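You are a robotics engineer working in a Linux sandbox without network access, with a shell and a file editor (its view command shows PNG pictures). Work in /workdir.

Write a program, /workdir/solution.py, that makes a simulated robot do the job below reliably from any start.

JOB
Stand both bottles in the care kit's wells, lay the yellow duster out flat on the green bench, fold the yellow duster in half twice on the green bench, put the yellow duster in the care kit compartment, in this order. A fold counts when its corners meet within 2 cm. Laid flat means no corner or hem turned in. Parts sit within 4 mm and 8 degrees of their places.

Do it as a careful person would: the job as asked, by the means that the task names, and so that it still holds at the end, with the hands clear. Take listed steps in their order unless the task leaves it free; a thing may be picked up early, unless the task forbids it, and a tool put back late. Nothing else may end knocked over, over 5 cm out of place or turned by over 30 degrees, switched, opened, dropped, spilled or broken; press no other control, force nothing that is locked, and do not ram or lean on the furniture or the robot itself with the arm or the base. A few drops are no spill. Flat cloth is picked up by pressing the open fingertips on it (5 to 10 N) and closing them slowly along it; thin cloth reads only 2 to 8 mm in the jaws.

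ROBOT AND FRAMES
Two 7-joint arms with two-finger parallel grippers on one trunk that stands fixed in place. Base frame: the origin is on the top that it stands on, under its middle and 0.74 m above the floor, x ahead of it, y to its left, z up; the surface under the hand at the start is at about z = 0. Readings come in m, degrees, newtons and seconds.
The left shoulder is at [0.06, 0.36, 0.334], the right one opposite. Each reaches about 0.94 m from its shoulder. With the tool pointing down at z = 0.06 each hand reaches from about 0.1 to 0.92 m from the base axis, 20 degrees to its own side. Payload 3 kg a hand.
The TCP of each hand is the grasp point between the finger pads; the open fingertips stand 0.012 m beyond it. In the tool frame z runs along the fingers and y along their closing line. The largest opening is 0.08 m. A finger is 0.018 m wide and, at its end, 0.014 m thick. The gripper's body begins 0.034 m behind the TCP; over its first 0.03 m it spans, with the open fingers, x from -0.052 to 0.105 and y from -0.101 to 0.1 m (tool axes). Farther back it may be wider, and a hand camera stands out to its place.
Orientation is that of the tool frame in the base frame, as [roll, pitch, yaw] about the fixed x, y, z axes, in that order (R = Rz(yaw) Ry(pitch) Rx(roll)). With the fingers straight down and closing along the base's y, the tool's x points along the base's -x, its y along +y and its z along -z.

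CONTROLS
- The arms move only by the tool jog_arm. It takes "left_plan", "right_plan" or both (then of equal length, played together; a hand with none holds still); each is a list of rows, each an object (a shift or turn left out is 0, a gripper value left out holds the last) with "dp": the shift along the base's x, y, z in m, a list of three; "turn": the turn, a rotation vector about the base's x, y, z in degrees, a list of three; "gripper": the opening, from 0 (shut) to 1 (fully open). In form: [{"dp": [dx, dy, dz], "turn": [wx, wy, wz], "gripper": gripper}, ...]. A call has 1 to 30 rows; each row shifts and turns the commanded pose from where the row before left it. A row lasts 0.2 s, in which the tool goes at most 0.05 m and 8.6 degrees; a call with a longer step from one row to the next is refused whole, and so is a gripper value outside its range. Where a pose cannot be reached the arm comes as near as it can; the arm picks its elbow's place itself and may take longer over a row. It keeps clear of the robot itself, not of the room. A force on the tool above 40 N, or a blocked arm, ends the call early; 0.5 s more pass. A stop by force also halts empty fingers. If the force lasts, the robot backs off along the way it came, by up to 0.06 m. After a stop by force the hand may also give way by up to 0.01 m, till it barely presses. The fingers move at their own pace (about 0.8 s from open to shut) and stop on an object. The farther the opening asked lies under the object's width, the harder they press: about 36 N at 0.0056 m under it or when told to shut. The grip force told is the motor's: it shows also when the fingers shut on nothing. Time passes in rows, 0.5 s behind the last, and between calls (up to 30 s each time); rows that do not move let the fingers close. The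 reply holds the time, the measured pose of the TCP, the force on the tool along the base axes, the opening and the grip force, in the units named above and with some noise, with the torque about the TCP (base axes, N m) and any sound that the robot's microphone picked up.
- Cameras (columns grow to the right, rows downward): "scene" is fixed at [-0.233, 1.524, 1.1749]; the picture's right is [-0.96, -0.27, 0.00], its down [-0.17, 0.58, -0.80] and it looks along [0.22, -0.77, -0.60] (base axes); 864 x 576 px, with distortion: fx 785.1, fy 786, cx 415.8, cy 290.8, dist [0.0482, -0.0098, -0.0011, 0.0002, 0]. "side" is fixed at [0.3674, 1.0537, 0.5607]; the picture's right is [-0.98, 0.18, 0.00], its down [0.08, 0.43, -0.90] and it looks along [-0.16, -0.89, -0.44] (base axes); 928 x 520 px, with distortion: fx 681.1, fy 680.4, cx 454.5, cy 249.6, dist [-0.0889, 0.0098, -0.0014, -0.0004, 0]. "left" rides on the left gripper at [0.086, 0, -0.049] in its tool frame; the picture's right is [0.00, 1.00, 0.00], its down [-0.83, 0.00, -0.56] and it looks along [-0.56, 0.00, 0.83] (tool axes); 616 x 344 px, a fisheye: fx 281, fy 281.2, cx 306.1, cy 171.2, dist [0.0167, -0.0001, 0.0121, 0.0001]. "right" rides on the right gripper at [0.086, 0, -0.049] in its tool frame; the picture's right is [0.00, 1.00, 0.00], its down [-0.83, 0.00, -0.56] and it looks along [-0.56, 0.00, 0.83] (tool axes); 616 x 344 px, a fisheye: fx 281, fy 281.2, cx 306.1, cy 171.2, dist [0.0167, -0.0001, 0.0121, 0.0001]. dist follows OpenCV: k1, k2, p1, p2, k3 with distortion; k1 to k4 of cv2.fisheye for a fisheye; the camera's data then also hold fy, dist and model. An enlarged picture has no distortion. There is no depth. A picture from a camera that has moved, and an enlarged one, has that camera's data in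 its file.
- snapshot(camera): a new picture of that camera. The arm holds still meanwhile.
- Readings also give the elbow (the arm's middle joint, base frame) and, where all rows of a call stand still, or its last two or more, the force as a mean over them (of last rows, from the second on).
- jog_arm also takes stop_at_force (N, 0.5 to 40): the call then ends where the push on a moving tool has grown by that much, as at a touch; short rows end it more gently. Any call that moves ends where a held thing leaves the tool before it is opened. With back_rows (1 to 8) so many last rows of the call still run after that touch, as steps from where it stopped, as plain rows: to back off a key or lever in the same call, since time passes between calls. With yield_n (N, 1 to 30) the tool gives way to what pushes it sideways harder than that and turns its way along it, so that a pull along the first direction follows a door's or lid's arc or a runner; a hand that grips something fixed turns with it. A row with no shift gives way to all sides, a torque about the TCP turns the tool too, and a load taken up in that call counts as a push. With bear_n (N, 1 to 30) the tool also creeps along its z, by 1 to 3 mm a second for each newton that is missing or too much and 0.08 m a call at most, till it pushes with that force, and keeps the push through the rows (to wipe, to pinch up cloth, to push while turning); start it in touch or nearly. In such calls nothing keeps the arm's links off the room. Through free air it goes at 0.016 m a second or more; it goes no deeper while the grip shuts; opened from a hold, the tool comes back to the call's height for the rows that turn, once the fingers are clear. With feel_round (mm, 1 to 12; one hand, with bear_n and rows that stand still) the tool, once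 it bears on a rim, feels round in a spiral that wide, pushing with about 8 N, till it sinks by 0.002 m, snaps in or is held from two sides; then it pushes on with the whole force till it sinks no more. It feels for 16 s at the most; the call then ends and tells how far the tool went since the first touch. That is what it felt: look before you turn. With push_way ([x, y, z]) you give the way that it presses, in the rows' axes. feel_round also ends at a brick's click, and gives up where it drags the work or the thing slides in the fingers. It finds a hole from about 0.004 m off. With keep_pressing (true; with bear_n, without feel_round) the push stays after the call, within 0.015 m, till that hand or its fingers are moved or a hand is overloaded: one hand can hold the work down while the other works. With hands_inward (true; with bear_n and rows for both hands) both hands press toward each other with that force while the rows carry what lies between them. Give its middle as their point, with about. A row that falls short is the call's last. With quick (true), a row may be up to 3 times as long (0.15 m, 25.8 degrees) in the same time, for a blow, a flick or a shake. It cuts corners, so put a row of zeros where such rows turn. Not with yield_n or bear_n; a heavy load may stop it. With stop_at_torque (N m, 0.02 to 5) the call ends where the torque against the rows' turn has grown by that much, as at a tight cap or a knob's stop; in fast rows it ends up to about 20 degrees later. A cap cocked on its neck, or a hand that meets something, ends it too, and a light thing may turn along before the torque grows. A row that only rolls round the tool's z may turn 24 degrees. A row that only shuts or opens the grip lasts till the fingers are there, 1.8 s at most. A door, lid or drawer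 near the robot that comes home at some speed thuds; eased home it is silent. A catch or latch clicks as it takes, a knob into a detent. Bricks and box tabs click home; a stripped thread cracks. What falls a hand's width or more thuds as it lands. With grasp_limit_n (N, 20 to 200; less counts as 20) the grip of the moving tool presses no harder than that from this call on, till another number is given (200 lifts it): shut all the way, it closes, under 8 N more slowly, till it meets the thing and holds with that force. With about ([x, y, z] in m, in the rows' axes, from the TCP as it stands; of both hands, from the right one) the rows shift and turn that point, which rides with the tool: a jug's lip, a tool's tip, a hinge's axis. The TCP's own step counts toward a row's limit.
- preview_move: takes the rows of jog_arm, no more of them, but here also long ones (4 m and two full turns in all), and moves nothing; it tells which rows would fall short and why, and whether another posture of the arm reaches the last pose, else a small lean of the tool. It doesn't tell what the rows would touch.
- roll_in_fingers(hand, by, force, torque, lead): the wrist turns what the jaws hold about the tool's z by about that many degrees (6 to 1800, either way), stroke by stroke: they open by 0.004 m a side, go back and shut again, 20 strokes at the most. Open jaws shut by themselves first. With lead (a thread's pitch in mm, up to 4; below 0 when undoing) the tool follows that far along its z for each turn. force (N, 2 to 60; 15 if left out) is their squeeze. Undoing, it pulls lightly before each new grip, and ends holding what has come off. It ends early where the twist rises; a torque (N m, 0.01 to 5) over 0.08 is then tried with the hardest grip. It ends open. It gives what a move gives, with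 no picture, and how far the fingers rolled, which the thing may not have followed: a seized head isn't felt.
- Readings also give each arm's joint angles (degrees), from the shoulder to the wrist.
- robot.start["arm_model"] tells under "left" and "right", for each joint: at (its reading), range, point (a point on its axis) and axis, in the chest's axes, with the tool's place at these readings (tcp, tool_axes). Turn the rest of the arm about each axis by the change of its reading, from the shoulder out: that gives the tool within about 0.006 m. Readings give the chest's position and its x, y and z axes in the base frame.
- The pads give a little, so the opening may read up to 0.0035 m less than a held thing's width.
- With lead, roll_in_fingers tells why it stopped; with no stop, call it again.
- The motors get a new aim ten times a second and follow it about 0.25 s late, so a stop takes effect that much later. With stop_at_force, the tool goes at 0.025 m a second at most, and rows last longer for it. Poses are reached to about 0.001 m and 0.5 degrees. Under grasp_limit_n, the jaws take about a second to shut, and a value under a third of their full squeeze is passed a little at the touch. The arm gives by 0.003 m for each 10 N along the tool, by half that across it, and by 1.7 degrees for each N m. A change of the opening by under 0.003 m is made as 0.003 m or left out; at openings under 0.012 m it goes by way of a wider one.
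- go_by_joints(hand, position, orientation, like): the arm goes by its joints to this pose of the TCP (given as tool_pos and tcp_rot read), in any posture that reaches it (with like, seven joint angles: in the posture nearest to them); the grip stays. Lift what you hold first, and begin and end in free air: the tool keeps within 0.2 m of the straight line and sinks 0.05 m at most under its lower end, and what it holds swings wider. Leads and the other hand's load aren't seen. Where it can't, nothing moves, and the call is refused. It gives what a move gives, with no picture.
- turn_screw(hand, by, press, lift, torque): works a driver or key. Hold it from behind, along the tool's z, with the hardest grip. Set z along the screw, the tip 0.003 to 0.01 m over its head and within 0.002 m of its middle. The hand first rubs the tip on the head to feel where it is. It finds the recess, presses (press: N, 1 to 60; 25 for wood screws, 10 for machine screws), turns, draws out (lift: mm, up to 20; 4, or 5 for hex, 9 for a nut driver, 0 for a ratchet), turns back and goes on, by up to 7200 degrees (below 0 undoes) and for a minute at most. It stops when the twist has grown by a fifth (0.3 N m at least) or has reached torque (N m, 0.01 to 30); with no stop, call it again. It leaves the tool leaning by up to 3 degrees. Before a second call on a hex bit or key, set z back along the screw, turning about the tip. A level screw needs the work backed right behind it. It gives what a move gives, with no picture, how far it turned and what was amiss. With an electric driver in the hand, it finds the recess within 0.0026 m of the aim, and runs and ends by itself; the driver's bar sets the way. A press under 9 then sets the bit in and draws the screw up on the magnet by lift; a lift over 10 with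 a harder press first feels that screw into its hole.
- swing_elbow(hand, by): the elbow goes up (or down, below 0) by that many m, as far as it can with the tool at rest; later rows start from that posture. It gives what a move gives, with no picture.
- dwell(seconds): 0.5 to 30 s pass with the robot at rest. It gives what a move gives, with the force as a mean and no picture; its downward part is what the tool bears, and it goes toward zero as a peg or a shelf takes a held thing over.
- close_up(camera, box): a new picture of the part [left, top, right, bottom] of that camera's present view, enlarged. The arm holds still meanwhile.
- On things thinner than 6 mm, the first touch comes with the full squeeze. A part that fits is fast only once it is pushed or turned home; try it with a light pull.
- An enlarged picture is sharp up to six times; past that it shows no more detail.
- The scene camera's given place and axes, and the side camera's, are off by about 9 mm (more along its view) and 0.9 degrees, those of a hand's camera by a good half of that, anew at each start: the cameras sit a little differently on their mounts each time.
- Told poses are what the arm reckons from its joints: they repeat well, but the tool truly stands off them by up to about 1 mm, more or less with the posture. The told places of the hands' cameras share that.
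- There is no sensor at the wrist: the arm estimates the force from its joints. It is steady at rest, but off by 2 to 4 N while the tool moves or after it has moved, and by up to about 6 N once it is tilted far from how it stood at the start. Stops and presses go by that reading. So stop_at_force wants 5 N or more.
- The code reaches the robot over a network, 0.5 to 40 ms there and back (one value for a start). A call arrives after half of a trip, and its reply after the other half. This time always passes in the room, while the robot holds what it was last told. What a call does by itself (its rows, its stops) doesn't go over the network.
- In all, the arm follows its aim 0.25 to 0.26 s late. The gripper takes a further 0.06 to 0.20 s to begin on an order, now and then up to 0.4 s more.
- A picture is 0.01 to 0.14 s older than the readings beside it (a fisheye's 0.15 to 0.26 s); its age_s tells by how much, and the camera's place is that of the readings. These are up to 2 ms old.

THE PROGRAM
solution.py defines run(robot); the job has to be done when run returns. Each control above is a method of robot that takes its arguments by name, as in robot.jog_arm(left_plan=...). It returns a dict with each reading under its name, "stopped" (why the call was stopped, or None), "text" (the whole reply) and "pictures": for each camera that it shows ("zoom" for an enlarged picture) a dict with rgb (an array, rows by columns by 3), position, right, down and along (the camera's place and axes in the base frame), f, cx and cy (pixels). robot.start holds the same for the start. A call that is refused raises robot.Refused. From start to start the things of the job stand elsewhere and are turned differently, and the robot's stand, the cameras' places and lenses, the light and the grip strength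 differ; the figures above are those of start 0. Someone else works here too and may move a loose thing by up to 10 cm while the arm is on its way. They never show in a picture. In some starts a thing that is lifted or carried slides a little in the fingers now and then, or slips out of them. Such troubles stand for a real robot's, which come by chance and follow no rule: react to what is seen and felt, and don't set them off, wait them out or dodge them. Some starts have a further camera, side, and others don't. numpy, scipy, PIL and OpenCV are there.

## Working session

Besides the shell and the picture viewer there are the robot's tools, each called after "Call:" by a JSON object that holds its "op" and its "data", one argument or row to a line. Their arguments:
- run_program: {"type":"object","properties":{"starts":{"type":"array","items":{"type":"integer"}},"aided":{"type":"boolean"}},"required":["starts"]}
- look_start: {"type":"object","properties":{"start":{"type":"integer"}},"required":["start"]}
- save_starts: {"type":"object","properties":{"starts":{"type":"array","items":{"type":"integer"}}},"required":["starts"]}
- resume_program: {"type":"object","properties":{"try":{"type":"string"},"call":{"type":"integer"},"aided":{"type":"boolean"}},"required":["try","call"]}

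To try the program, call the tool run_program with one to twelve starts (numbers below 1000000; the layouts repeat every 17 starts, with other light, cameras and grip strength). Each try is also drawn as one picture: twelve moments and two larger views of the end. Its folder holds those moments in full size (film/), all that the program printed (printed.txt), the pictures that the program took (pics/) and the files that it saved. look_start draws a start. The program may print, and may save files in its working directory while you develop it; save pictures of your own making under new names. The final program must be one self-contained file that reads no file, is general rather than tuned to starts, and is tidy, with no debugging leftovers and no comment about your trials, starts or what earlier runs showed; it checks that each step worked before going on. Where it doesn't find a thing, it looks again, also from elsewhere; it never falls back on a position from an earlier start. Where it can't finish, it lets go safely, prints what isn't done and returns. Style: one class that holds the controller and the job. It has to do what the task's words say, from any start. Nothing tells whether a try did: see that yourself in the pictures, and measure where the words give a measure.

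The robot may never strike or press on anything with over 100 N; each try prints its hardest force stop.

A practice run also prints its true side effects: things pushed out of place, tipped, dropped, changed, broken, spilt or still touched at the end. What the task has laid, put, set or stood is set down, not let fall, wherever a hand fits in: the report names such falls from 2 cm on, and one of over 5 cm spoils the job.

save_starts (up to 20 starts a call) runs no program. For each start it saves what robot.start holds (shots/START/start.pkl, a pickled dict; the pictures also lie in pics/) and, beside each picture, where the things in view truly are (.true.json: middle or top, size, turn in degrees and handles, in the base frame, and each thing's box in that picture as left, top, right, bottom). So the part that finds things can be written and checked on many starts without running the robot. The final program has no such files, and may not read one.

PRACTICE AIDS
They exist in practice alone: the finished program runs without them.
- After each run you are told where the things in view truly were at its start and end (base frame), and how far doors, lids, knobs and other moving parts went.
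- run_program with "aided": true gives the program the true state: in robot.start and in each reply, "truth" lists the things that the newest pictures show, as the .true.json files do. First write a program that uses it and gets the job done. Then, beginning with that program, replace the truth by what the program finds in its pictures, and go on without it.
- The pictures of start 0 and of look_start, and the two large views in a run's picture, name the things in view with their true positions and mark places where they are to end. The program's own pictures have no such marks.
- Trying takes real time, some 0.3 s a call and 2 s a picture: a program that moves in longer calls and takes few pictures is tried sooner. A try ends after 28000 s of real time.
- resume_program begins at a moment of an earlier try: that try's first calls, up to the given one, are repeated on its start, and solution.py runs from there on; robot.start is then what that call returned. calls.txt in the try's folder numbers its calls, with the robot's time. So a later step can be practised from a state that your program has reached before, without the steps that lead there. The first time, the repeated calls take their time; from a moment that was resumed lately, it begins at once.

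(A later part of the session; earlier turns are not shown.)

View /workdir/tmp/a.png

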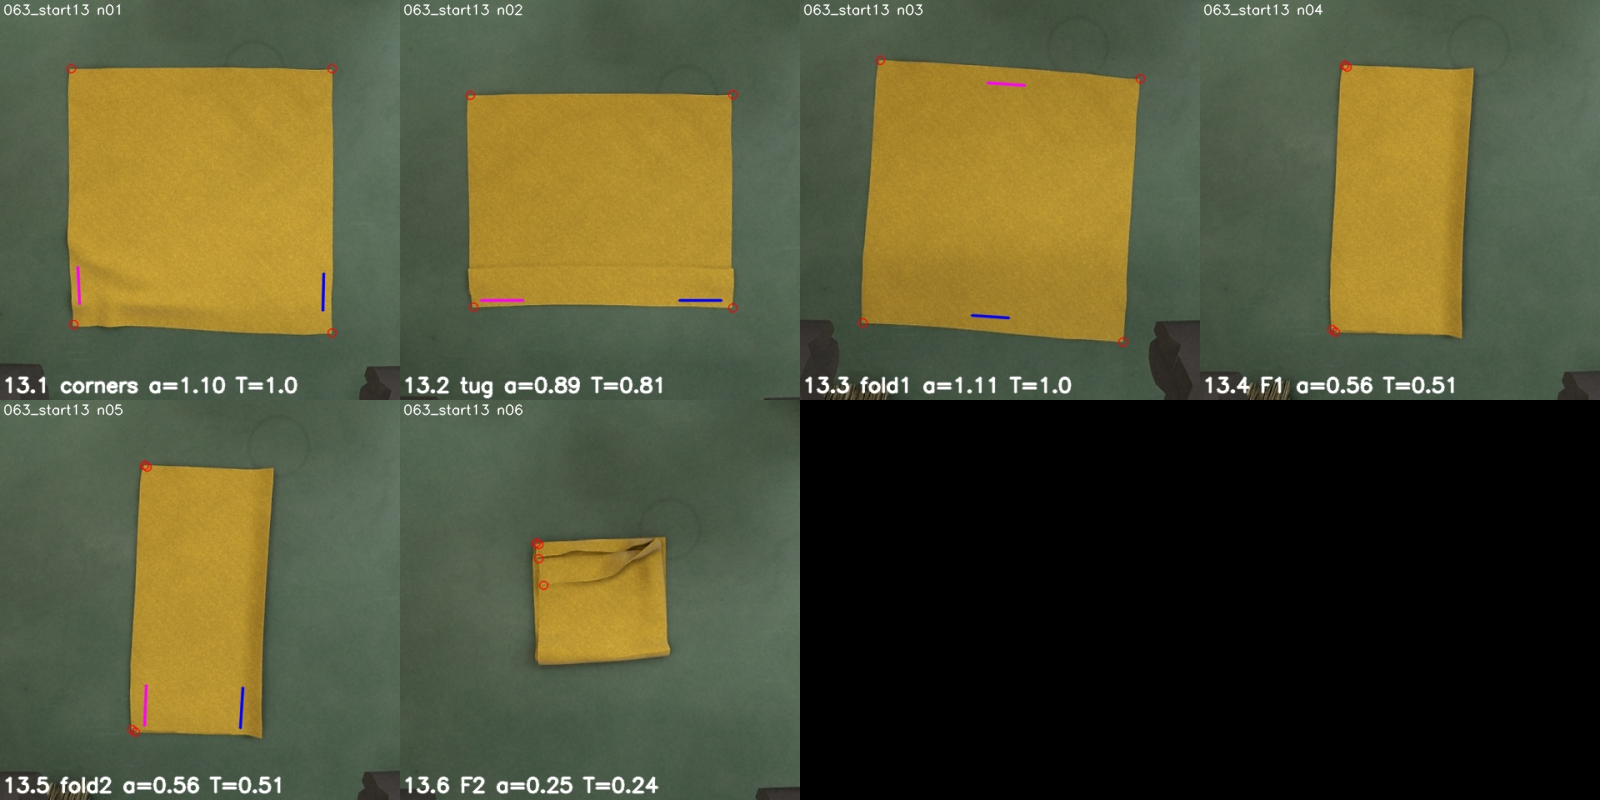

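```bash
cd /workdir && for r in $(seq -w 018 056); do f=runs/${r}_start13/log.txt; [ -f $f ] && { echo -n "$r: "; grep -hE "RES (variant|V )" $f | head -1 | cut -c1-170 | tr '\n' ' '; grep -h "RESULT F2" $f | sed 's/.*d13//' | tr '\n' ' '; echo; }; done; cat dev/e_study_f2.py | head -60
```

```text
018:  [68. 43. 29. 12. 46. 60.] [0.167 0.168] 0.85 
019:  [ 3. 29. 23. 50. 24. 50.] [0.16  0.182] 0.89 
020: 
021: 
022: 
023:  [ 51.   7.  80. 133. 129.  83.] [0.189 0.192] 0.79 
024:  [19. 12. 99. 87. 95. 94.] [0.17  0.175] 0.86 
025:  [30. 20. 38.  2. 21. 30.] [0.161 0.167] 0.94 
026: 
027: 
028: RES variant 0 0 0.012 1 
029: RES variant {'p0': -20, 'p1': -20, 'top': 80}  [20. 17. 10.  8. 14. 20.] [0.161 0.163] 0.95 
030: RES variant {'p0': -20, 'p1': -20, 'b': 0.005, 'st': 0.0}  [ 9. 22.  8. 19.  6. 27.] [0.164 0.165] 0.94 
031: RES variant {'p0': -28, 'p1': -20, 'b': 0.005, 'st': 0.0} 
032: RES variant {'p0': -20, 'p1': -20, 'b': 0.007, 'st': 0.003}  [21. 21.  6. 24. 19. 21.] [0.164 0.171] 0.88 
033: RES variant {'w': 0.054, 'c': 0.034, 'R': 0.0}  [128.  72.  60.   6.  76. 126.] [0.161 0.169] 0.93 
034: RES variant {'w': 0.068, 'c': 0.032, 'R': 0.0}  [146.  52.  92.   5.  55. 143.] [0.165 0.167] 0.92 
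035: RES variant {'w': 0.076, 'o': 0.007}  [21. 11.  7. 12. 22. 11.] [0.157 0.168] 0.94 
036: RES variant {'w': 0.06, 'o': 0.007}  [25. 33.  6.  9. 28. 31.] [0.167 0.17 ] 0.9 
037: RES variant {'w': 0.046, 'o': 0.006}  [98. 94.  5. 15. 98. 96.] [0.154 0.164] 0.77 
038: RES variant {'w': 0.078, 'o': 0.007, 'i': 0.022}  [ 8. 47.  4. 41.  8. 49.] [0.16  0.163] 0.95 
039: RES variant {'w': 0.078, 'o': 0.006, 'i': 0.018}  [38. 42.  4. 10. 38. 41.] [0.158 0.165] 0.93 
040: RES variant {'w': 0.072, 'o': 0.008, 'i': 0.026}  [ 4. 50.  2. 49.  3. 49.] [0.161 0.163] 0.95 
041: RES variant {'w': 0.074, 'o': 0.0075, 'i': 0.025, 'step': 0.047, 'tip': 27}  [ 6. 33.  6. 27.  8. 33.] [0.16  0.165] 0.94 
042: RES variant {'w': 0.074, 'o': 0.0075, 'i': 0.025, 'step': 0.024, 'tip': 27}  [ 4. 21.  3. 19.  5. 20.] [0.162 0.165] 0.95 
043: RES variant {'w': 0.076, 'o': 0.007, 'i': 0.023, 'step': 0.047, 'tip': 12}  [ 3. 31.  7. 38. 10. 35.] [0.166 0.17 ] 0.91 
044: RES variant {'slide': False, 'w': 0.05, 'o': 0.008, 'up': 0.052}  [ 3. 27.  8. 31.  9. 33.] [0.164 0.169] 0.93 
045: RES variant {'slide': True, 'w': 0.05, 'o': 0.008, 'up': 0.066}  [29. 32.  5. 21. 26. 35.] [0.166 0.178] 0.9 
046: 
047: RES variant {'w': 0.034, 'inset': -0.001, 'roll': 5} 
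048: RES variant {'w': 0.034, 'inset': -0.001, 'roll': 5} 
049: 
050: RES variant {'w': 0.034, 'inset': -0.001, 'roll': 5}  [ 94.  38.  18. 109.  94.  25.] [0.167 0.174] 0.93 
051: RES variant {'w': 0.048, 'inset': 0.008, 'roll': 0}  [36. 34.  5.  5. 37. 35.] [0.144 0.162] 0.97 
052: RES variant {'w': 0.048, 'inset': 0.008, 'roll': 0}  [66. 60.  4.  9. 68. 59.] [0.161 0.163] 0.97 
053: RES variant {'w': 0.048, 'inset': 0.008, 'roll': 0}  [65. 66.  4.  6. 66. 65.] [0.159 0.163] 0.96 
054: RES variant {'w': 0.048, 'inset': 0.008, 'roll': 0}  [ 9.  9.  5. 10.  8.  9.] [0.164 0.166] 0.95 
055:  [301. 316.  55.  52. 315. 309.] [0.161 0.327] 0.91 
056:  [168.  61.  18. 101. 157.  69.] [0.157 0.172] 0.9 

def variant():
    import os, re
    return int(re.search(r'(\d+)_start', os.getcwd()).group(1)) if re.search(r'(\d+)_start', os.getcwd()) else 0

def side(j, tag, save=True, hand=RIGHT):
    j.peeks = getattr(j, 'peeks', 0) + 1
    j.move({h: j.aim[h] for h in HANDS}, {'rows': 1})
    p = j.measured(hand); q = p[:3].copy(); q[2] = q[2] / 2 if q[2] > 0.05 else 0.01
    v = j.picture(hand, q, 330)
    if save: cv2.imwrite(f'g{j.peeks:03d}_{tag}.jpg', v['rgb'][..., ::-1])
    C = np.array(j.robot.truth['yellow duster']['own_corners'])
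    D = np.linalg.norm(C[:, None] - C, axis=2).max()
    log('RES side', tag, np.round((C - [p[0], p[1], 0]) * 1000).astype(int).tolist(), round(D * 1000), p[:3], [j.state[h + '_opening'] for h in HANDS], [np.round(j.state[h + '_joint angles'])[[2, 4, 5]] for h in HANDS], round(time.time() - j.robot.t0))

def run(robot):
    j = resumed(robot); j.peeking = False
    V = [dict(w=0.074, o=0.0075, i=0.025, step=0.047, tip=27), dict(w=0.074, o=0.0075, i=0.025, step=0.024, tip=27), dict(w=0.076, o=0.007, i=0.023, step=0.047, tip=12)][(variant() - 41) % 3]
    log('RES variant', V)
    d = j.see_duster()
    inset, w = V['i'], V['w']
    f = d['frame']; x = f[:, 0].mean(); y0, y1 = np.sort(f[:, 1])[:2].mean(), np.sort(f[:, 1])[2:].mean(); L = d['size'][1]
    poses = {LEFT: pose_of((x, y1 - 0.016), 0.014, -90, -18, 0, w), RIGHT: pose_of((x, y0 + inset), 0.014, 90, -18, 0, w)}
    j.hover(j.above(poses, 0.05))
    pressed = j.press(poses, 0.016, 0.003)
    j.move({h: changed(p, opening=V['o']) for h, p in pressed.items()}, {'rows': 4})
    side(j, 'pinched')
    Lh = (L - w) / 2 + 0.016
    F = np.array([1.0, 0])
    def at(dx, z, tip=V['tip']):
        return {h: tipped(changed(p, xy=p[:2] + [dx, 0], z=z, opening=V['o']), F, tip) for h, p in poses.items()}
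    j.move(at(0, 0.04, 5), at(-0.005, 0.09, 15), at(-0.03, Lh + 0.02, 27), {**at(-0.15, Lh + 0.02, 27), 'step': 0.02}, at(-0.15, Lh + 0.012, 27), step=0.012)
    side(j, 'hang')
    j.move(at(-0.015, Lh - 0.018), at(0.02, Lh - 0.045), at(0.065, 0.048, 27), {**at(0.078, 0.038, 27), 'step': 0.01}, step=V['step'])
    side(j, 'laid')
    ends = {h: j.aim[h] for h in HANDS}
    j.move({h: changed(p, opening=0.024) for h, p in ends.items()}, {'rows': 2},
           {**{h: changed(p, xy=p[:2] + F * 0.045, z=p[2], opening=0.024) for h, p in ends.items()}, 'step': 0.01})
    side(j, 'opened')
    j.move({h: tipped(changed(j.aim[h], z=0.12), F, -10) for h in HANDS})
    j.duster_place = np.array([x + 0.04, (y0 + y1) / 2])
    j.see_duster()
    report(j, 'F2')
```

```bash
cd /workdir; ls; ls src dev; wc -l src/*; ls runs | tail -5
```

```text
dev
log.txt
pics
runs
shots
solution.py
src
src_v1
src_v2
src_v3
src_v4
start0
tmp
dev:
base0.py
base1.py
base2.py
base3.py
build.sh
debug.py
e_all.py
e_all_resume.py
e_bottle.py
e_flat.py
e_fold.py
e_land.py
e_pinch.py
e_put.py
e_study.py
e_study_f2.py
e_study_land.py
e_study_put.py
e_study_turn.py
e_survey.py
e_tmp.py
fake.py
lg.py
mkstate.py
mont.py
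seq.py
side.py
starts.py
state.py
state_flat.py
state_packet.py
state_strip.py

src:
00_head.py
10_math.py
20_motion.py
30_seeing.py
40_bottles.py
50_duster.py
60_cloth.py
70_fold.py
80_stow.py
90_job.py
   60 src/00_head.py
  215 src/10_math.py
  356 src/20_motion.py
  290 src/30_seeing.py
  112 src/40_bottles.py
   84 src/50_duster.py
  285 src/60_cloth.py
  101 src/70_fold.py
  114 src/80_stow.py
   19 src/90_job.py
 1636 total
059_start13
060_start13
061_start13
062_start13
063_start13
```

```bash
cd /workdir; cat src/00_head.py src/10_math.py src/20_motion.py
```

```text
"""Stows two bottles in a care kit, then spreads, folds and stows a duster.

A hand pose is the array [x, y, z, yaw, pitch, roll, opening]: the TCP in m, the turn about the
vertical (0: jaws close along y, camera toward the robot), the degrees by which the wrist leans
away from the camera (pitch) and along the closing line (roll), and the jaws' opening in m.
"""
import itertools

import cv2
import numpy as np
from scipy.optimize import least_squares
from scipy.sparse.csgraph import dijkstra
from scipy.spatial.transform import Rotation

LEFT, RIGHT = 'left', 'right'
HANDS = (LEFT, RIGHT)
OTHER = {LEFT: RIGHT, RIGHT: LEFT}
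SIDE = {LEFT: 1.0, RIGHT: -1.0}
SQUARE = np.array([[1, 1], [-1, 1], [-1, -1], [1, -1]])
FULL_OPENING = 0.08
FINGERS_DOWN = Rotation.from_euler('y', 180, degrees=True)
CAMERA_MOUNT = np.array([0.086, 0.0, -0.049])
CAMERA_AXES = np.array([[0, 1, 0], [-0.827, 0, -0.562], [-0.562, 0, 0.827]])

# Balls (tool x, y, z, radius) that enclose the two fingers, the gripper, its camera and the wrist.
HAND_BALLS = np.array([
    [0, 0, -0.004, 0.014], [0, 0, -0.004, 0.014], [0, -0.07, -0.066, 0.036], [0, -0.025, -0.066, 0.036],
    [0, 0.025, -0.066, 0.036], [0, 0.07, -0.066, 0.036], [0.088, 0, -0.052, 0.022],
    [0.05, 0, -0.08, 0.025], [-0.035, 0, -0.07, 0.028], [0, -0.04, -0.13, 0.052],
    [0, 0.04, -0.13, 0.052], [0, 0, -0.19, 0.058], [0, 0, -0.255, 0.05]])
UPPER_ARM, FOREARM, WRIST_OFFSET, HAND_LENGTH = 0.327, 0.393, 0.088, 0.2104
FOREARM_KINK, SPAN_RANGE = 0.215, (0.245, 0.68)
LINK_RADII = (0.08, 0.085, 0.075, 0.07, 0.075, 0.085, 0.085)
JOINT_LIMITS = ((-160, -95, -60, 10, -130, 5, -204), (160, 95, 60, 171, 130, 175, 115))
ELBOW = len(HAND_BALLS) + 5
LEANS = np.array(list(itertools.product((-30.0, -20.0, -10.0, 0.0, 10.0, 20.0, 32.0, 45.0), (-18.0, 0.0, 18.0))))
MAST_BALLS = np.array([[0, 0, z, 0.06] for z in np.arange(0.03, 0.9, 0.08)])
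BASE_BALLS = np.array([[0, 0, -0.28, 0.085], [0, 0, -0.2, 0.075], [0, 0, -0.11, 0.085], [0, 0, 0, 0.11]])

MAP_ORIGIN, MAP_SHAPE, MAP_CELL = np.array([-0.1, -0.8]), (450, 800), 0.002
CLUTTER_HEIGHT, HANDLE_HEIGHT = 0.12, 0.063
TRAVEL_HEIGHT, SWING_DISTANCE, STEADY, WORST_COST = 0.1, 0.15, 100.0, 14.0

# The kit's own frame has its origin in the kit's middle and x toward the wells.
KIT_HALF, KIT_TOP, KIT_FLOOR = np.array([0.135, 0.105]), 0.03, 0.005
COMPARTMENT_MIDDLE, COMPARTMENT_HALF = np.array([-0.0315, 0.0]), np.array([0.098, 0.1])
CAP_RADIUS, CAP_HEIGHT, SHOULDER_HEIGHT = 0.01, 0.018, 0.012
BOTTLES = {
    'yellow oil bottle': dict(radius=0.015, height=0.098, label=(0.029, 0.0635), well=(0.1, -0.048), white=False),
    'white polish bottle': dict(radius=0.02, height=0.113, label=(0.0425, 0.0765), well=(0.1, 0.047), white=True)}

DUSTER, LAYER, FINGER_HALF = 0.3, 0.0023, 0.009
PINCH, WIDE_PINCH, PINCH_INSET, BEAK = 0.044, 0.048, 0.008, 0.028
SMOOTHING, FLAP_SHORT = 0.04, 0.076
# What the jaws read with a pleat of so many layers between them.
ANY_LAYERS, ONE_LAYER, TWO_LAYERS = (0.0009, 1.0), (0.0009, 0.0034), (0.0031, 1.0)


class Trouble(Exception):
    """A step could not be done."""


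class Trouble(Exception):
    """A step could not be done."""


def unit(vectors):
    return np.asarray(vectors, float) / np.maximum(np.linalg.norm(vectors, axis=-1, keepdims=True), 1e-9)


def dot(one, other):
    return np.sum(one * other, axis=-1)


def angle_between(one, other):
    return np.degrees(np.arccos(np.clip(dot(one, other), -1, 1)))


def heading(degrees):
    return np.array([np.cos(np.radians(degrees)), np.sin(np.radians(degrees))])


def bearing(vector):
    return float(np.degrees(np.arctan2(vector[1], vector[0])))


def across(vector):
    return np.array([-vector[1], vector[0]])


def wrapped(degrees, period=360.0):
    return (degrees + period / 2) % period - period / 2


def turned(vectors, degrees):
    """Plane vectors turned about the vertical."""
    along = heading(degrees)
    return np.asarray(vectors, float) @ np.array([along, across(along)])


def raised(points, z):
    """Plane points at height z."""
    points = np.asarray(points, float)
    return np.concatenate([points, np.broadcast_to(z, points.shape[:-1])[..., None]], axis=-1)


def grid(*axes):
    return np.stack(np.meshgrid(*axes, indexing='ij'), axis=-1).reshape(-1, len(axes))


def pose_of(xy, z, yaw=0.0, pitch=0.0, roll=0.0, opening=FULL_OPENING):
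    return np.array([xy[0], xy[1], z, yaw, pitch, roll, opening], float)


def changed(pose, xy=None, z=None, yaw=None, pitch=None, roll=None, opening=None):
    pose = np.array(pose, float)
    for place, value in zip((slice(0, 2), 2, 3, 4, 5, 6), (xy, z, yaw, pitch, roll, opening)):
        if value is not None:
            pose[..., place] = value
    return pose


def shut(legs):
    return [{hand: changed(pose, opening=0.0) for hand, pose in leg.items()} for leg in legs]


def rotation_of(pose):
    yaw, pitch, roll = np.moveaxis(pose[..., 3:6], -1, 0)
    turn = Rotation.from_rotvec(np.stack([0 * yaw, 0 * yaw, yaw], axis=-1), degrees=True)
    return turn * Rotation.from_rotvec(np.stack([-roll, pitch, 0 * yaw], axis=-1), degrees=True) * FINGERS_DOWN


def oriented(pose, rotation):
    """The pose with this orientation, and a yaw close to its own."""
    up = -rotation.apply([0, 0, 1])
    lean = unit(up[:2]) * np.degrees(np.arccos(np.clip(up[2], -1, 1)))
    upright = rotation_of(pose_of((0, 0), 0, 0, *lean)).inv() * rotation
    yaw = pose[3] + wrapped(-upright.as_rotvec(degrees=True)[2] - pose[3])
    return changed(pose, None, None, yaw, *turned(lean, -yaw))


def tipped(pose, toward, degrees):
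    """The pose turned about its TCP so that the wrist goes toward a direction in the plane."""
    return oriented(pose, Rotation.from_rotvec(raised(across(toward), 0.0) * degrees, degrees=True) * rotation_of(pose))


def drawn_back(pose, distance):
    """The pose moved back along the fingers."""
    pose = np.array(pose, float)
    pose[..., :3] -= distance * rotation_of(pose).apply([0, 0, 1])
    return pose


def shoulder_of(hand):
    return np.array([0.06, 0.36 * SIDE[hand], 0.334])


def enclosing_balls(hand, places, axes, openings, wrist, elbow):
    """Balls (x, y, z, radius) that enclose an arm in each of several postures."""
    local = np.repeat(HAND_BALLS[None, :, :3], len(places), axis=0)
    local[:, :2, 1] = np.outer(openings / 2 + 0.006, [-1, 1])
    links = [wrist + (elbow - wrist) * share for share in np.linspace(0, 1, 6)] + [(elbow + shoulder_of(hand)) / 2]
    centres = np.concatenate([places[:, None] + local @ axes.transpose(0, 2, 1), np.stack(links, axis=1)], axis=1)
    radii = np.concatenate([HAND_BALLS[:, 3], LINK_RADII])
    return np.concatenate([centres, np.broadcast_to(radii[:, None], centres.shape[:2] + (1,))], axis=2)


def arm_balls(hand, poses):
    """The arm's balls at each pose with the elbow up, how far (about m) its joints are from trouble,
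    and by how many degrees its forearm is twisted."""
    poses = np.atleast_2d(poses)
    axes, shoulder = rotation_of(poses).as_matrix(), shoulder_of(hand)
    fingers = axes[:, :, 2]
    top = poses[:, :3] - HAND_LENGTH * fingers
    forearm = unit(top - shoulder - [0, 0, UPPER_ARM])
    for _ in range(3):
        hinge = unit(np.cross(forearm, fingers))
        wrist = top + WRIST_OFFSET * np.cross(hinge, fingers)
        span, line = np.linalg.norm(wrist - shoulder, axis=1, keepdims=True), unit(wrist - shoulder)
        normal = unit(np.cross([0, 0, 1], line))
        foot = (UPPER_ARM ** 2 - FOREARM ** 2 + span ** 2) / (2 * span)
        elbow = shoulder + foot * line + np.sqrt(np.maximum(UPPER_ARM ** 2 - foot ** 2, 0)) * np.cross(line, normal)
        forearm = unit(wrist - elbow + FOREARM_KINK * np.cross(normal, wrist - elbow))
    rough = poses[:, 3] - np.degrees(np.arctan2(line[:, 1], line[:, 0]))
    turn = np.degrees(np.arctan2(dot(hinge, -axes[:, :, 0]), dot(hinge, axes[:, :, 1])))
    turn, bend = SIDE[hand] * (rough + wrapped(turn - rough)), angle_between(forearm, fingers)
    twist = angle_between(hinge, normal)
    degrees = np.min([turn + 195, 105 - turn, bend - 14, 165 - bend, 115 - twist], axis=0)
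    slack = np.min([span[:, 0] - SPAN_RANGE[0], SPAN_RANGE[1] - span[:, 0], degrees / 500], axis=0)
    return enclosing_balls(hand, poses[:, :3], axes, poses[:, 6], wrist, elbow), slack, twist


def ball_gap(one, other):
    """The least distance between two sets of balls, for each pose."""
    apart = np.linalg.norm(one[..., :, None, :3] - other[..., None, :, :3], axis=-1)
    return (apart - one[..., :, None, 3] - other[..., None, :, 3]).min(axis=(-2, -1))


def rays_of(view, pixels):
    """Directions, in the camera's axes, in which these pixels look."""
    pixels = np.asarray(pixels, float).reshape(-1, 2)
    flat = (pixels - [view['cx'], view['cy']]) / [view['f'], view.get('fy', view['f'])]
    if view.get('model') == 'fisheye':
        flat = cv2.fisheye.undistortPoints(flat[None], np.eye(3), np.array(view['dist'], float))[0]
    rays = np.column_stack([flat, np.ones(len(flat))])
    return rays / np.linalg.norm(rays, axis=1, keepdims=True)


def pixels_of(view, points):
    """Where points of the base frame show in a picture."""
    local = (np.asarray(points, float) - view['place']) @ view['axes']
    flat = local[..., :2] / np.maximum(local[..., 2:], 1e-3)
    if view.get('model') == 'fisheye':
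        radius = np.maximum(np.linalg.norm(flat, axis=-1, keepdims=True), 1e-9)
        angle = np.arctan(radius)
        flat = flat / radius * angle * np.polyval([*view['dist'][3::-1], 1.0], angle ** 2)
    return flat * [view['f'], view.get('fy', view['f'])] + [view['cx'], view['cy']]


def on_level(view, pixels, z):
    """The points (x, y) at height z that these pixels show."""
    rays = rays_of(view, pixels) @ view['axes'].T
    reach = (z - view['place'][2]) / np.minimum(rays[:, 2:], -1e-3)
    return view['place'][:2] + rays[:, :2] * reach


def top_view(view, image, origin, shape, cell, z=0.0, fill=0.0):
    """An image of this view redrawn from above at height z: rows along x, columns along y."""
    x, y = np.meshgrid(*(origin[i] + cell * np.arange(shape[i]) for i in (0, 1)), indexing='ij')
    pixels = pixels_of(view, np.dstack([x, y, np.full_like(x, z)])).astype(np.float32)
    return cv2.remap(image.astype(np.float32), pixels[..., 0], pixels[..., 1], cv2.INTER_LINEAR,
                     borderValue=(fill,) * 4)


def disc(radius):
    return cv2.getStructuringElement(cv2.MORPH_ELLIPSE, (2 * radius + 1, 2 * radius + 1))


def blurred(image, sigma):
    return cv2.GaussianBlur(image.astype(np.float32), (0, 0), sigma)


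def peak_of(scores):
    """Row and column of the highest score, to a fraction of a cell; None if it lies on the rim."""
    row, column = np.unravel_index(np.argmax(scores), scores.shape)
    if not (0 < row < scores.shape[0] - 1 and 0 < column < scores.shape[1] - 1):
        return None
    lines = (scores[row - 1:row + 2, column], scores[row, column - 1:column + 2])
    return np.array([row, column]) + [0.5 * (a - c) / min(a - 2 * b + c, -1e-9) for a, b, c in lines]


def sampled(view, image, points):
    """The image's values at the places where these points show; 0 outside the picture."""
    pixels = pixels_of(view, points).astype(np.float32)
    flat = pixels.reshape(-1, 2)
    values = [cv2.remap(image, part[None, :, 0], part[None, :, 1], cv2.INTER_LINEAR)[0]
              for part in np.array_split(flat, len(flat) // 30000 + 1)]
    return np.concatenate(values).reshape(pixels.shape[:-1] + image.shape[2:])


def edge_strength(view, points, normals, gap):
    """The mean change of colour across an outline; points has the outline on its last but one axis."""
    inner, outer = (sampled(view, view['smooth'], points + side * gap * normals) for side in (-1, 1))
    seen = np.minimum(inner[..., 3], outer[..., 3]) > 0.99
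    return np.mean(np.sqrt(np.linalg.norm((inner - outer)[..., :3], axis=-1)) * seen, axis=-1)


def climbed(score, start, steps, reach=3):
    """Searches ever finer grids around start for the values of highest score(candidates, gap)."""
    best = np.array(start, float)
    for scale in (1.0, 0.4, 0.15):
        candidates = best + grid(*[np.arange(-reach, reach + 1) * step * scale for step in steps])
        scores = score(candidates, max(steps[0] * scale, 0.0006))
        best = candidates[np.argmax(scores)]
    return best, scores.max()


class Job:
    """The controller of both arms and the job that it does."""

    def __init__(self, robot):
        self.robot = robot
        self.state = robot.start
        self.aim = {hand: pose_of((0, 0), 0) for hand in HANDS}
        for hand in HANDS:
            self.aim[hand] = self.measured(hand)
        self.camera_error = {hand: np.zeros(6) for hand in HANDS}
        self.bench_colour = {}
        self.free = np.zeros(MAP_SHAPE, np.uint8)
        self.overhang = np.zeros(MAP_SHAPE, bool)
        self.room = None
        self.walls = None
        self.kit = None
        self.bottles = {}
        self.load = {}
        self.pinch_width = {}
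        self.inset = PINCH_INSET
        self.duster_place = np.array([0.36, 0.28])
        self.chance = np.random.default_rng(0)

    # ------------------------------------------------------------------ moving

    def measured(self, hand):
        """The pose as the arm reads it, with the opening last asked for."""
        position = self.state[hand + '_tool_pos']
        return oriented(changed(self.aim[hand], xy=position[:2], z=position[2]),
                        Rotation.from_euler('xyz', self.state[hand + '_tcp_rot'], degrees=True))

    def move(self, *legs, step=0.045, **options):
        """Goes through legs, each {hand: pose} with an optional 'step' (m a row) or 'rows'.

        Returns whether the hands got to the last pose without a stop.
        """
        hands = [hand for hand in HANDS if any(hand in leg for leg in legs)]
        if not hands:
            return True
        track = [{hand: self.aim[hand] for hand in hands}]
        for leg in legs:
            begin = track[-1]
            shift = {hand: leg.get(hand, begin[hand]) - begin[hand] for hand in hands}
            rows = max(leg.get('rows', 1), *(
                int(np.ceil(max(np.linalg.norm(d[:3]) / leg.get('step', step), np.linalg.norm(d[3:6]) / 8.0) - 1e-6))
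                for d in shift.values()))
            for row in range(1, rows + 1):
                track.append({hand: changed(begin[hand] + shift[hand] * row / rows,
                                            opening=begin[hand][6] + shift[hand][6]) for hand in hands})
        while len(track) > 1:
            part = track[:31]
            if self.play(part, options):
                track = track[len(part) - 1:]
            elif options or 'left the tool' not in str(self.state['stopped']) or not all(map(self.holds_cloth, hands)):
                return False
            else:
                done = np.argmin([sum(np.linalg.norm((stop[hand] - self.aim[hand])[:3]) for hand in hands) for stop in part])
< truncated lines 335-391 >
...hypot(outside, np.maximum(z - floor - BOTTLES[name]['height'], 0)) - radius).min(axis=1))
        return np.min(gaps, axis=0)

    def pair_margins(self, poses):
        """The margins of both arms at {hand: poses}, which includes the gap between them."""
        poses = {hand: np.atleast_2d(poses.get(hand, self.aim[hand])) for hand in HANDS}
        gap = ball_gap(*(arm_balls(hand, poses[hand])[0] for hand in HANDS)) - 0.005
        return np.minimum(gap, np.minimum(*(self.margins(hand, poses[hand]) for hand in HANDS)))

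    def feasible(self, legs):
        """Whether the arms reach these legs without touching anything."""
        return self.pair_margins({hand: [leg.get(hand, self.resting(hand)) for leg in legs] for hand in HANDS}).min() > -0.002

    def on_kit(self, local):
        return self.kit[:2] + turned(local, self.kit[2])

    def carry(self, hand, goal):
        """Takes a loaded hand to the goal: up to the goal's height, and across past everything."""
        first = changed(self.aim[hand], z=max(self.aim[hand][2], goal[2]))
        middle = (first + goal) / 2
        vias = np.array([changed(middle, xy=middle[:2] + shift) for shift in grid(*[np.arange(-3, 4) * 0.05] * 2)])
        share = np.linspace(0, 1, 9)[1:, None, None]
        samples = np.concatenate([first + (vias - first) * share, vias + (goal - vias) * share[:-1]])
        ends = min(0.008, *self.margins(hand, [first, goal]))
        lack = np.maximum(ends - self.margins(hand, samples.reshape(-1, 7)).reshape(-1, len(vias)).min(axis=0), 0)
        length = sum(np.linalg.norm((vias - end)[:, :2], axis=1) for end in (first, goal))
        return self.move({hand: first}, {hand: vias[np.argmin(length + 100 * lack)]}, {hand: goal}, step=0.012)

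    def arm_at(self, hand, joints):
        """The TCP, the tool's axes, the wrist and the elbow at each row of joint angles."""
        start = self.robot.start
        model, joints = start['arm_model'][hand], np.atleast_2d(joints)
        tips = model['tcp'] + np.vstack([np.zeros(3), model['tool_axes']])
        points = np.tile([model['point'][3], model['point'][5], *tips], (len(joints), 1, 1))
        for index in reversed(range(7)):
            turn = Rotation.from_rotvec(np.outer(model['at'][index] - joints[:, index], unit(model['axis'][index])), degrees=True)
            beyond, pivot = slice((index > 2) + (index > 4), None), model['point'][index]
            points[:, beyond] = (points[:, beyond] - pivot) @ turn.as_matrix() + pivot
        points += start['chest position']
        return points[:, 2], (points[:, 3:] - points[:, 2:3]).transpose(0, 2, 1), points[:, 1], points[:, 0]

    def joints_for(self, hand, pose):
        """The joint angles that reach a pose with the elbow up, or None."""
        axes, direction = rotation_of(pose).as_matrix(), bearing(pose[:3] - shoulder_of(hand))

        def misfit(joints):
            places, turns, _, _ = self.arm_at(hand, joints)
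            return np.concatenate([places[0] - pose[:3], 0.2 * (turns[0] - axes).ravel(), joints[2:3] * 1e-4])

        guess = [-SIDE[hand] * direction, 10, 0, 110, 0, 60, SIDE[hand] * (pose[3] - direction)]
        fit = least_squares(misfit, np.clip(guess, *JOINT_LIMITS), bounds=JOINT_LIMITS, max_nfev=40)
        return fit.x if np.abs(fit.fun[:12]).max() < 0.002 else None

    def stations(self, hand, goal):
        """(pose, joint angles) by which an arm may pass, from where it is to a goal; None if that is out of reach."""
        here = self.aim[hand]
        poses = [self.resting(hand)] + [changed(pose, z=max(pose[2] + 0.06, 0.24)) for pose in (here, goal)]
        poses += [changed((here + goal) / 2, z=0.3, pitch=0, roll=0), changed(self.resting(hand), yaw=goal[3], pitch=0), goal]
        stations = [(here, np.array(self.state[hand + '_joint angles']))]
        stations += [(pose, self.joints_for(hand, pose)) for pose in poses]
        return None if stations[-1][1] is None else [station for station in stations if station[1] is not None]

    def swing_costs(self, hand, stations):
        """For each pair of stations: the arm's balls on the way by the joints, and what that way costs."""
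        joints = np.array([station[1] for station in stations])
        shifts = joints[None] - joints[:, None]
        samples = joints[:, None, None] + shifts[:, :, None] * np.linspace(0, 1, 15)[:, None]
        places, axes, wrist, elbow = self.arm_at(hand, samples.reshape(-1, 7))
        balls = enclosing_balls(hand, places, axes, np.full(len(places), FULL_OPENING), wrist, elbow)
        gaps = np.minimum(self.clearance(hand, balls), places[:, 2] - 0.06).reshape(samples.shape[:3])
        lack = np.maximum(np.minimum(0.012, gaps[..., [0, -1]].min(axis=2) - 0.002) - gaps.min(axis=2), 0)
        span = np.abs(shifts).max(axis=2)
        costs = np.where(span < 4, 0.01, 1 + span / 60) + 1000 * (lack + np.maximum(-gaps[..., -1], 0))
        return balls.reshape(*samples.shape[:3], -1, 4), costs

    def swings(self, goals, barred):
        """The (hand, pose, joint angles) by which the arms get to their goals, one move after another, or None."""
        stations = {hand: self.stations(hand, goals[hand]) for hand in HANDS}
        if None in stations.values():
            return None
        ways = {hand: self.swing_costs(hand, stations[hand]) for hand in HANDS}
        counts = [len(stations[hand]) for hand in HANDS]
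        graph = np.zeros(counts * 2)
        for hand, parked in itertools.product(HANDS, range(max(counts))):
            if parked < len(stations[OTHER[hand]]):
                moving, standing = ways[hand][0], ways[OTHER[hand]][0][parked, parked, 0]
                tips = np.linalg.norm(moving[..., :2, :3].mean(axis=-2) - standing[:2, :3].mean(axis=0), axis=-1)
                gaps = np.minimum(ball_gap(moving, standing), tips - SWING_DISTANCE)
                costs = ways[hand][1] + 300 * np.maximum(0.012 - gaps[..., 1:].min(axis=2), 0)
                poses = np.array([station[0][:6] for station in stations[hand]])
                for ends in barred[hand]:
                    costs += 50 * np.outer(*(np.abs(poses - end[:6]).max(axis=1) < 0.01 for end in ends))
                costs[1:, 0] = 0
                graph[np.s_[:, parked, :, parked] if hand == LEFT else np.s_[parked, :, parked, :]] += costs
        previous = dijkstra(graph.reshape(np.prod(counts), -1), indices=0, return_predecessors=True)[1]
        node, moves = len(previous) - 1, []
        while node > 0:
            after, node = divmod(node, counts[1]), previous[node]
            which = int(after[0] == node // counts[1])
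            moves.insert(0, (HANDS[which], *stations[HANDS[which]][after[which]]))
        return moves

    def travel(self, goals):
        """Takes empty hands to their goals through free air; a hand without a goal goes to rest.

        Returns whether they got there.
        """
        goals = {hand: goals.get(hand, self.resting(hand)) for hand in HANDS}
        barred = {hand: [] for hand in HANDS}
        for attempt in range(5):
            self.shift(self.parted(self.aim))
            if attempt == 3:
                self.shift({hand: changed(pose, pose[:2] + [0, 0.08 * SIDE[hand]], max(pose[2], 0.24))
                            for hand, pose in self.aim.items() if SIDE[hand] * pose[1] < 0.3})
            moves = self.swings(self.parted(goals), barred)
            if moves is None:
                break
            for hand, pose, joints in moves:
                begin = self.aim[hand]
                if not self.swing(hand, pose, joints):
                    barred[hand].append((begin, pose))
                    break
            else:
                if self.shift(goals):
                    return True
        log('RES travel failed', goals)
        return False

    def shift(self, poses):
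        """Moves those hands that aren't at these poses yet."""
        return self.move({hand: pose for hand, pose in poses.items() if not np.allclose(pose, self.aim[hand], atol=1e-3)})

    @staticmethod
    def parted(poses):
        """The poses of both hands raised and drawn apart as far as a move by the joints wants."""
        line = poses[LEFT][:3] - poses[RIGHT][:3]
        away = unit(line[:2]) * max(SWING_DISTANCE + 0.03 - np.linalg.norm(line), 0) / 2
        return {hand: changed(pose, pose[:2] + SIDE[hand] * away, max(pose[2], TRAVEL_HEIGHT)) for hand, pose in poses.items()}

    def swing(self, hand, pose, joints):
        """Moves an arm by its joints, unless it is nearly there. Returns whether it arrived."""
        if np.abs(joints - self.state[hand + '_joint angles']).max() < 4:
            return True
        try:
            self.state = self.robot.go_by_joints(hand=hand, position=pose[:3].tolist(), like=joints.tolist(),
                                                 orientation=rotation_of(pose).as_euler('xyz', degrees=True).tolist())
        except self.robot.Refused as refusal:
            log('RES refused', refusal, hand, pose, joints, self.state[hand + '_joint angles'])
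            return False
        self.aim[hand] = changed(pose, opening=self.aim[hand][6])
        log('   swing', hand, pose, joints, self.state[hand + '_joint angles'], self.measured(hand) - pose, self.state['stopped'])
        if self.state['stopped']:
            self.aim[hand] = self.measured(hand)
        return not self.state['stopped']

    def reachable(self, legs):
        """Whether the robot expects to get through these legs from where it is."""
        plans = {hand + '_plan': self.rows_along([self.aim[hand]] + [leg[hand] for leg in legs]) for hand in legs[0]}
        text = self.robot.preview_move(**plans)['text']
        if 'fall short' in text: log('RES preview', text)
        return 'fall short' not in text

    def lean_options(self, hand, track):
        """Each pose of a track in all leans, and what each costs; on the bench both fingertips stay level."""
        poses = changed(np.repeat(track[:, None], len(LEANS), axis=1), pitch=LEANS[:, 0], roll=LEANS[:, 1])
        costs = np.where(track[:, 2:3] < 0.03, (LEANS[:, 0] / 20) ** 2 + 100 * np.abs(LEANS[:, 1]),
                         np.sum((LEANS / 60) ** 2, axis=1))
        balls, _, twist = arm_balls(hand, poses.reshape(-1, 7))
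        outward = track[:, :2] - shoulder_of(hand)[:2]
        outward = np.repeat(outward / np.linalg.norm(outward, axis=1, keepdims=True), len(LEANS), axis=0)
        cramped = np.maximum(-0.13 - np.sum((balls[:, ELBOW, :2] - shoulder_of(hand)[:2]) * outward, axis=1), 0)
        lack = np.maximum(0.01 - self.margins(hand, poses.reshape(-1, 7)), 0)
        strain = 1000 * lack + 15 * cramped + np.maximum(twist - 65, 0) / 12
        return poses, costs + strain.reshape(costs.shape), balls.reshape(*costs.shape, -1, 4)

    def best_leans(self, options, stiffness=0.005):
        """The cost and {hand: track} of the leans that suit both arms; a hand without options rests.

        Each degree by which a lean changes along the way costs as much as stiffness.
        """
        options = dict(options)
        count = len(next(iter(options.values()))[0])
        for hand in set(HANDS) - set(options):
            rest = self.resting(hand)
            options[hand] = [np.tile(part, (count,) + (1,) * part.ndim) for part in (
                rest[None], np.zeros(1), arm_balls(hand, rest)[0])]
        (left, left_costs, left_balls), (right, right_costs, right_balls) = (options[hand] for hand in HANDS)
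        gap = ball_gap(left_balls[:, :, None], right_balls[:, None])
        costs = (left_costs[:, :, None] + right_costs[:, None] + 600 * np.maximum(0.005 - gap, 0)
                 + 40 * np.maximum(0.03 - gap, 0)).reshape(count, -1)
        pairs = np.array(np.unravel_index(np.arange(costs.shape[1]), gap.shape[1:]))
        change = stiffness * sum(np.abs(LEANS[:, None] - LEANS).sum(axis=2)[np.ix_(picks, picks)] for picks in pairs)
        for stop in range(1, count):
            costs[stop] += (costs[stop - 1] + change).min(axis=1)
        path = [np.argmin(costs[-1])]
        for stop in reversed(range(count - 1)):
            path.insert(0, np.argmin(costs[stop] + change[path[0]]))
        return costs[-1].min(), {LEFT: left[range(count), pairs[0, path]], RIGHT: right[range(count), pairs[1, path]]}

    def leaned(self, tracks):
        """The legs along {hand: track}, with leans that keep the arms within reach and off everything."""
        leaned = self.best_leans({hand: self.lean_options(hand, np.array(track)) for hand, track in tracks.items()})[1]
        return [dict(zip(tracks, poses)) for poses in zip(*(leaned[hand] for hand in tracks))]

    def plan_tracks(self, ways, stiffness=0.005):
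        """Picks one of the ways, and hands, yaws and leans for it.

        A way is (cost, tracks, plays): one or two tracks of upright poses, and by how many degrees the yaw of
        each may differ. Returns the cost, the way's index, and the legs, whose hands come in the tracks' order.
        """
        candidates = []
        for index, (cost, tracks, plays) in enumerate(ways):
            options = [{hand: [] for hand in HANDS} for _ in tracks]
            for (number, track), hand in itertools.product(enumerate(tracks), HANDS):
                for flip, play in itertools.product(range(-360, 361, 180), {-plays[number], 0, plays[number]}):
                    yaws = track[:, 3] + flip + play
                    if np.abs(yaws).max() < 200:
                        option = self.lean_options(hand, changed(track, yaw=yaws))
                        crossing = np.maximum(-SIDE[hand] * track[:, 1], 0)
                        crossing = 4 * crossing.mean() + 60 * max(crossing.max() - 0.17, 0)
                        options[number][hand].append((abs(play) / 60 + np.abs(yaws).mean() / 200 + crossing, option))
            for hands in itertools.permutations(HANDS, len(tracks)):
                for choice in itertools.product(*(option[hand] for option, hand in zip(options, hands))):
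                    extra = cost + sum(part[0] for part in choice)
                    bound = extra + sum(part[1][1].min(axis=1).sum() for part in choice)
                    candidates.append((bound, extra, index, {hand: part[1] for hand, part in zip(hands, choice)}))
        best = (np.inf, None, None)
        for bound, extra, index, options in sorted(candidates, key=lambda candidate: candidate[0])[:16]:
            if bound < best[0]:
                cost, tracks = self.best_leans(options, stiffness)
                if cost + extra < best[0]:
                    best = cost + extra, index, [dict(zip(options, poses)) for poses in zip(*map(tracks.get, options))]
        return best

    @staticmethod
    def resting(hand):
        """A pose high on the hand's own side, out of the other's way."""
        return pose_of((0.5, 0.37 * SIDE[hand]), 0.3, 0, 10)

    def rests(self, hand):
        return np.allclose(self.aim[hand], self.resting(hand), atol=0.01)
```

```bash
cd /workdir; sed -n 55,120p src/20_motion.py
```

```text
                track = track[len(part) - 1:]
            elif options or 'left the tool' not in str(self.state['stopped']) or not all(map(self.holds_cloth, hands)):
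                return False
            else:
                done = np.argmin([sum(np.linalg.norm((stop[hand] - self.aim[hand])[:3]) for hand in hands) for stop in part])
                track = [{hand: self.aim[hand] for hand in hands}] + track[done + 1:]
                if len(track) > 1:
                    track.insert(1, {hand: (track[0][hand] + track[1][hand]) / 2 for hand in hands})
        return True

    @staticmethod
    def rows_along(poses):
        """The rows of a plan that leads from each pose to the next."""
        return [{'dp': (after - before)[:3].tolist(),
                 'turn': (rotation_of(after) * rotation_of(before).inv()).as_rotvec(degrees=True).tolist(),
                 'gripper': float(np.clip(after[6] / FULL_OPENING, 0, 1))} for before, after in zip(poses, poses[1:])]

    def play(self, track, options):
        """One call of jog_arm along a track of poses."""
        plans = {hand + '_plan': self.rows_along([stop[hand] for stop in track]) for hand in track[0]}
        self.state = self.robot.jog_arm(**plans, **options)
        arrived = not self.state['stopped']
        for hand, goal in track[-1].items():
            self.aim[hand] = goal
            off = self.measured(hand) - goal
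            if 'bear_n' not in options:
                arrived = arrived and np.linalg.norm(off[:3]) < 0.012 and np.linalg.norm(off[3:6]) < 5
        for hand, goal in track[-1].items():
            if not arrived or 'bear_n' in options:
                self.aim[hand] = self.measured(hand)
        return arrived

    def margins(self, hand, poses):
        """How far (m) each pose is from the arm's limits and from touching the room; below 0 is bad."""
        poses = np.atleast_2d(poses)
        balls, slack, _ = arm_balls(hand, poses)
        if hand in self.load:
            balls = np.concatenate([balls, self.load[hand] + np.pad(poses[:, None, :3], ((0, 0), (0, 0), (0, 1)))], axis=1)
        return np.minimum(slack, self.clearance(hand, balls))

    def clearance(self, hand, balls):
        """How far each set of an arm's balls is from the robot's trunk, the walls and the things on the bench."""
        x, y, z, radius = np.moveaxis(balls, 2, 0)
        gaps = [ball_gap(balls[:, :14], MAST_BALLS), (z - radius)[:, 2:].min(axis=1) + 0.006]
        for owner in HANDS:
            gaps.append(ball_gap(balls[:, :14 if owner == hand else 20], BASE_BALLS + [*shoulder_of(owner), 0]))
        if self.room is not None:
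            front, right = self.walls
            gaps.append((np.minimum(front - x - np.where(z > 0.2, 0.025, 0.0), y - right) - radius).min(axis=1))
            cells = np.clip(np.rint((balls[..., :2] - MAP_ORIGIN) / MAP_CELL).astype(int), 0, np.array(MAP_SHAPE) - 1)
            above = np.maximum(z - CLUTTER_HEIGHT, 0)
            gaps.append((np.hypot(self.room[cells[..., 0], cells[..., 1]], above) - radius).min(axis=1))
        if self.kit is not None:
            local = np.abs(turned(balls[..., :2] - self.kit[:2], -self.kit[2]))
            outside = np.linalg.norm(np.maximum(local - KIT_HALF, 0), axis=-1)
            clear = np.hypot(outside, np.maximum(z - KIT_TOP, 0)) - radius
            inside = np.abs(turned(balls[:, :2, :2] - self.on_kit(COMPARTMENT_MIDDLE), -self.kit[2]))
            clear[:, :2] = np.maximum(clear[:, :2], (COMPARTMENT_HALF - inside).min(axis=-1) - radius[:, :2])
            gaps.append(clear.min(axis=1) + 0.004)
        for name, (place, floor) in self.bottles.items():
            outside = np.maximum(np.linalg.norm(balls[..., :2] - place, axis=-1) - BOTTLES[name]['radius'], 0)
            gaps.append((np.hypot(outside, np.maximum(z - floor - BOTTLES[name]['height'], 0)) - radius).min(axis=1))
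        return np.min(gaps, axis=0)

    def pair_margins(self, poses):
        """The margins of both arms at {hand: poses}, which includes the gap between them."""
```

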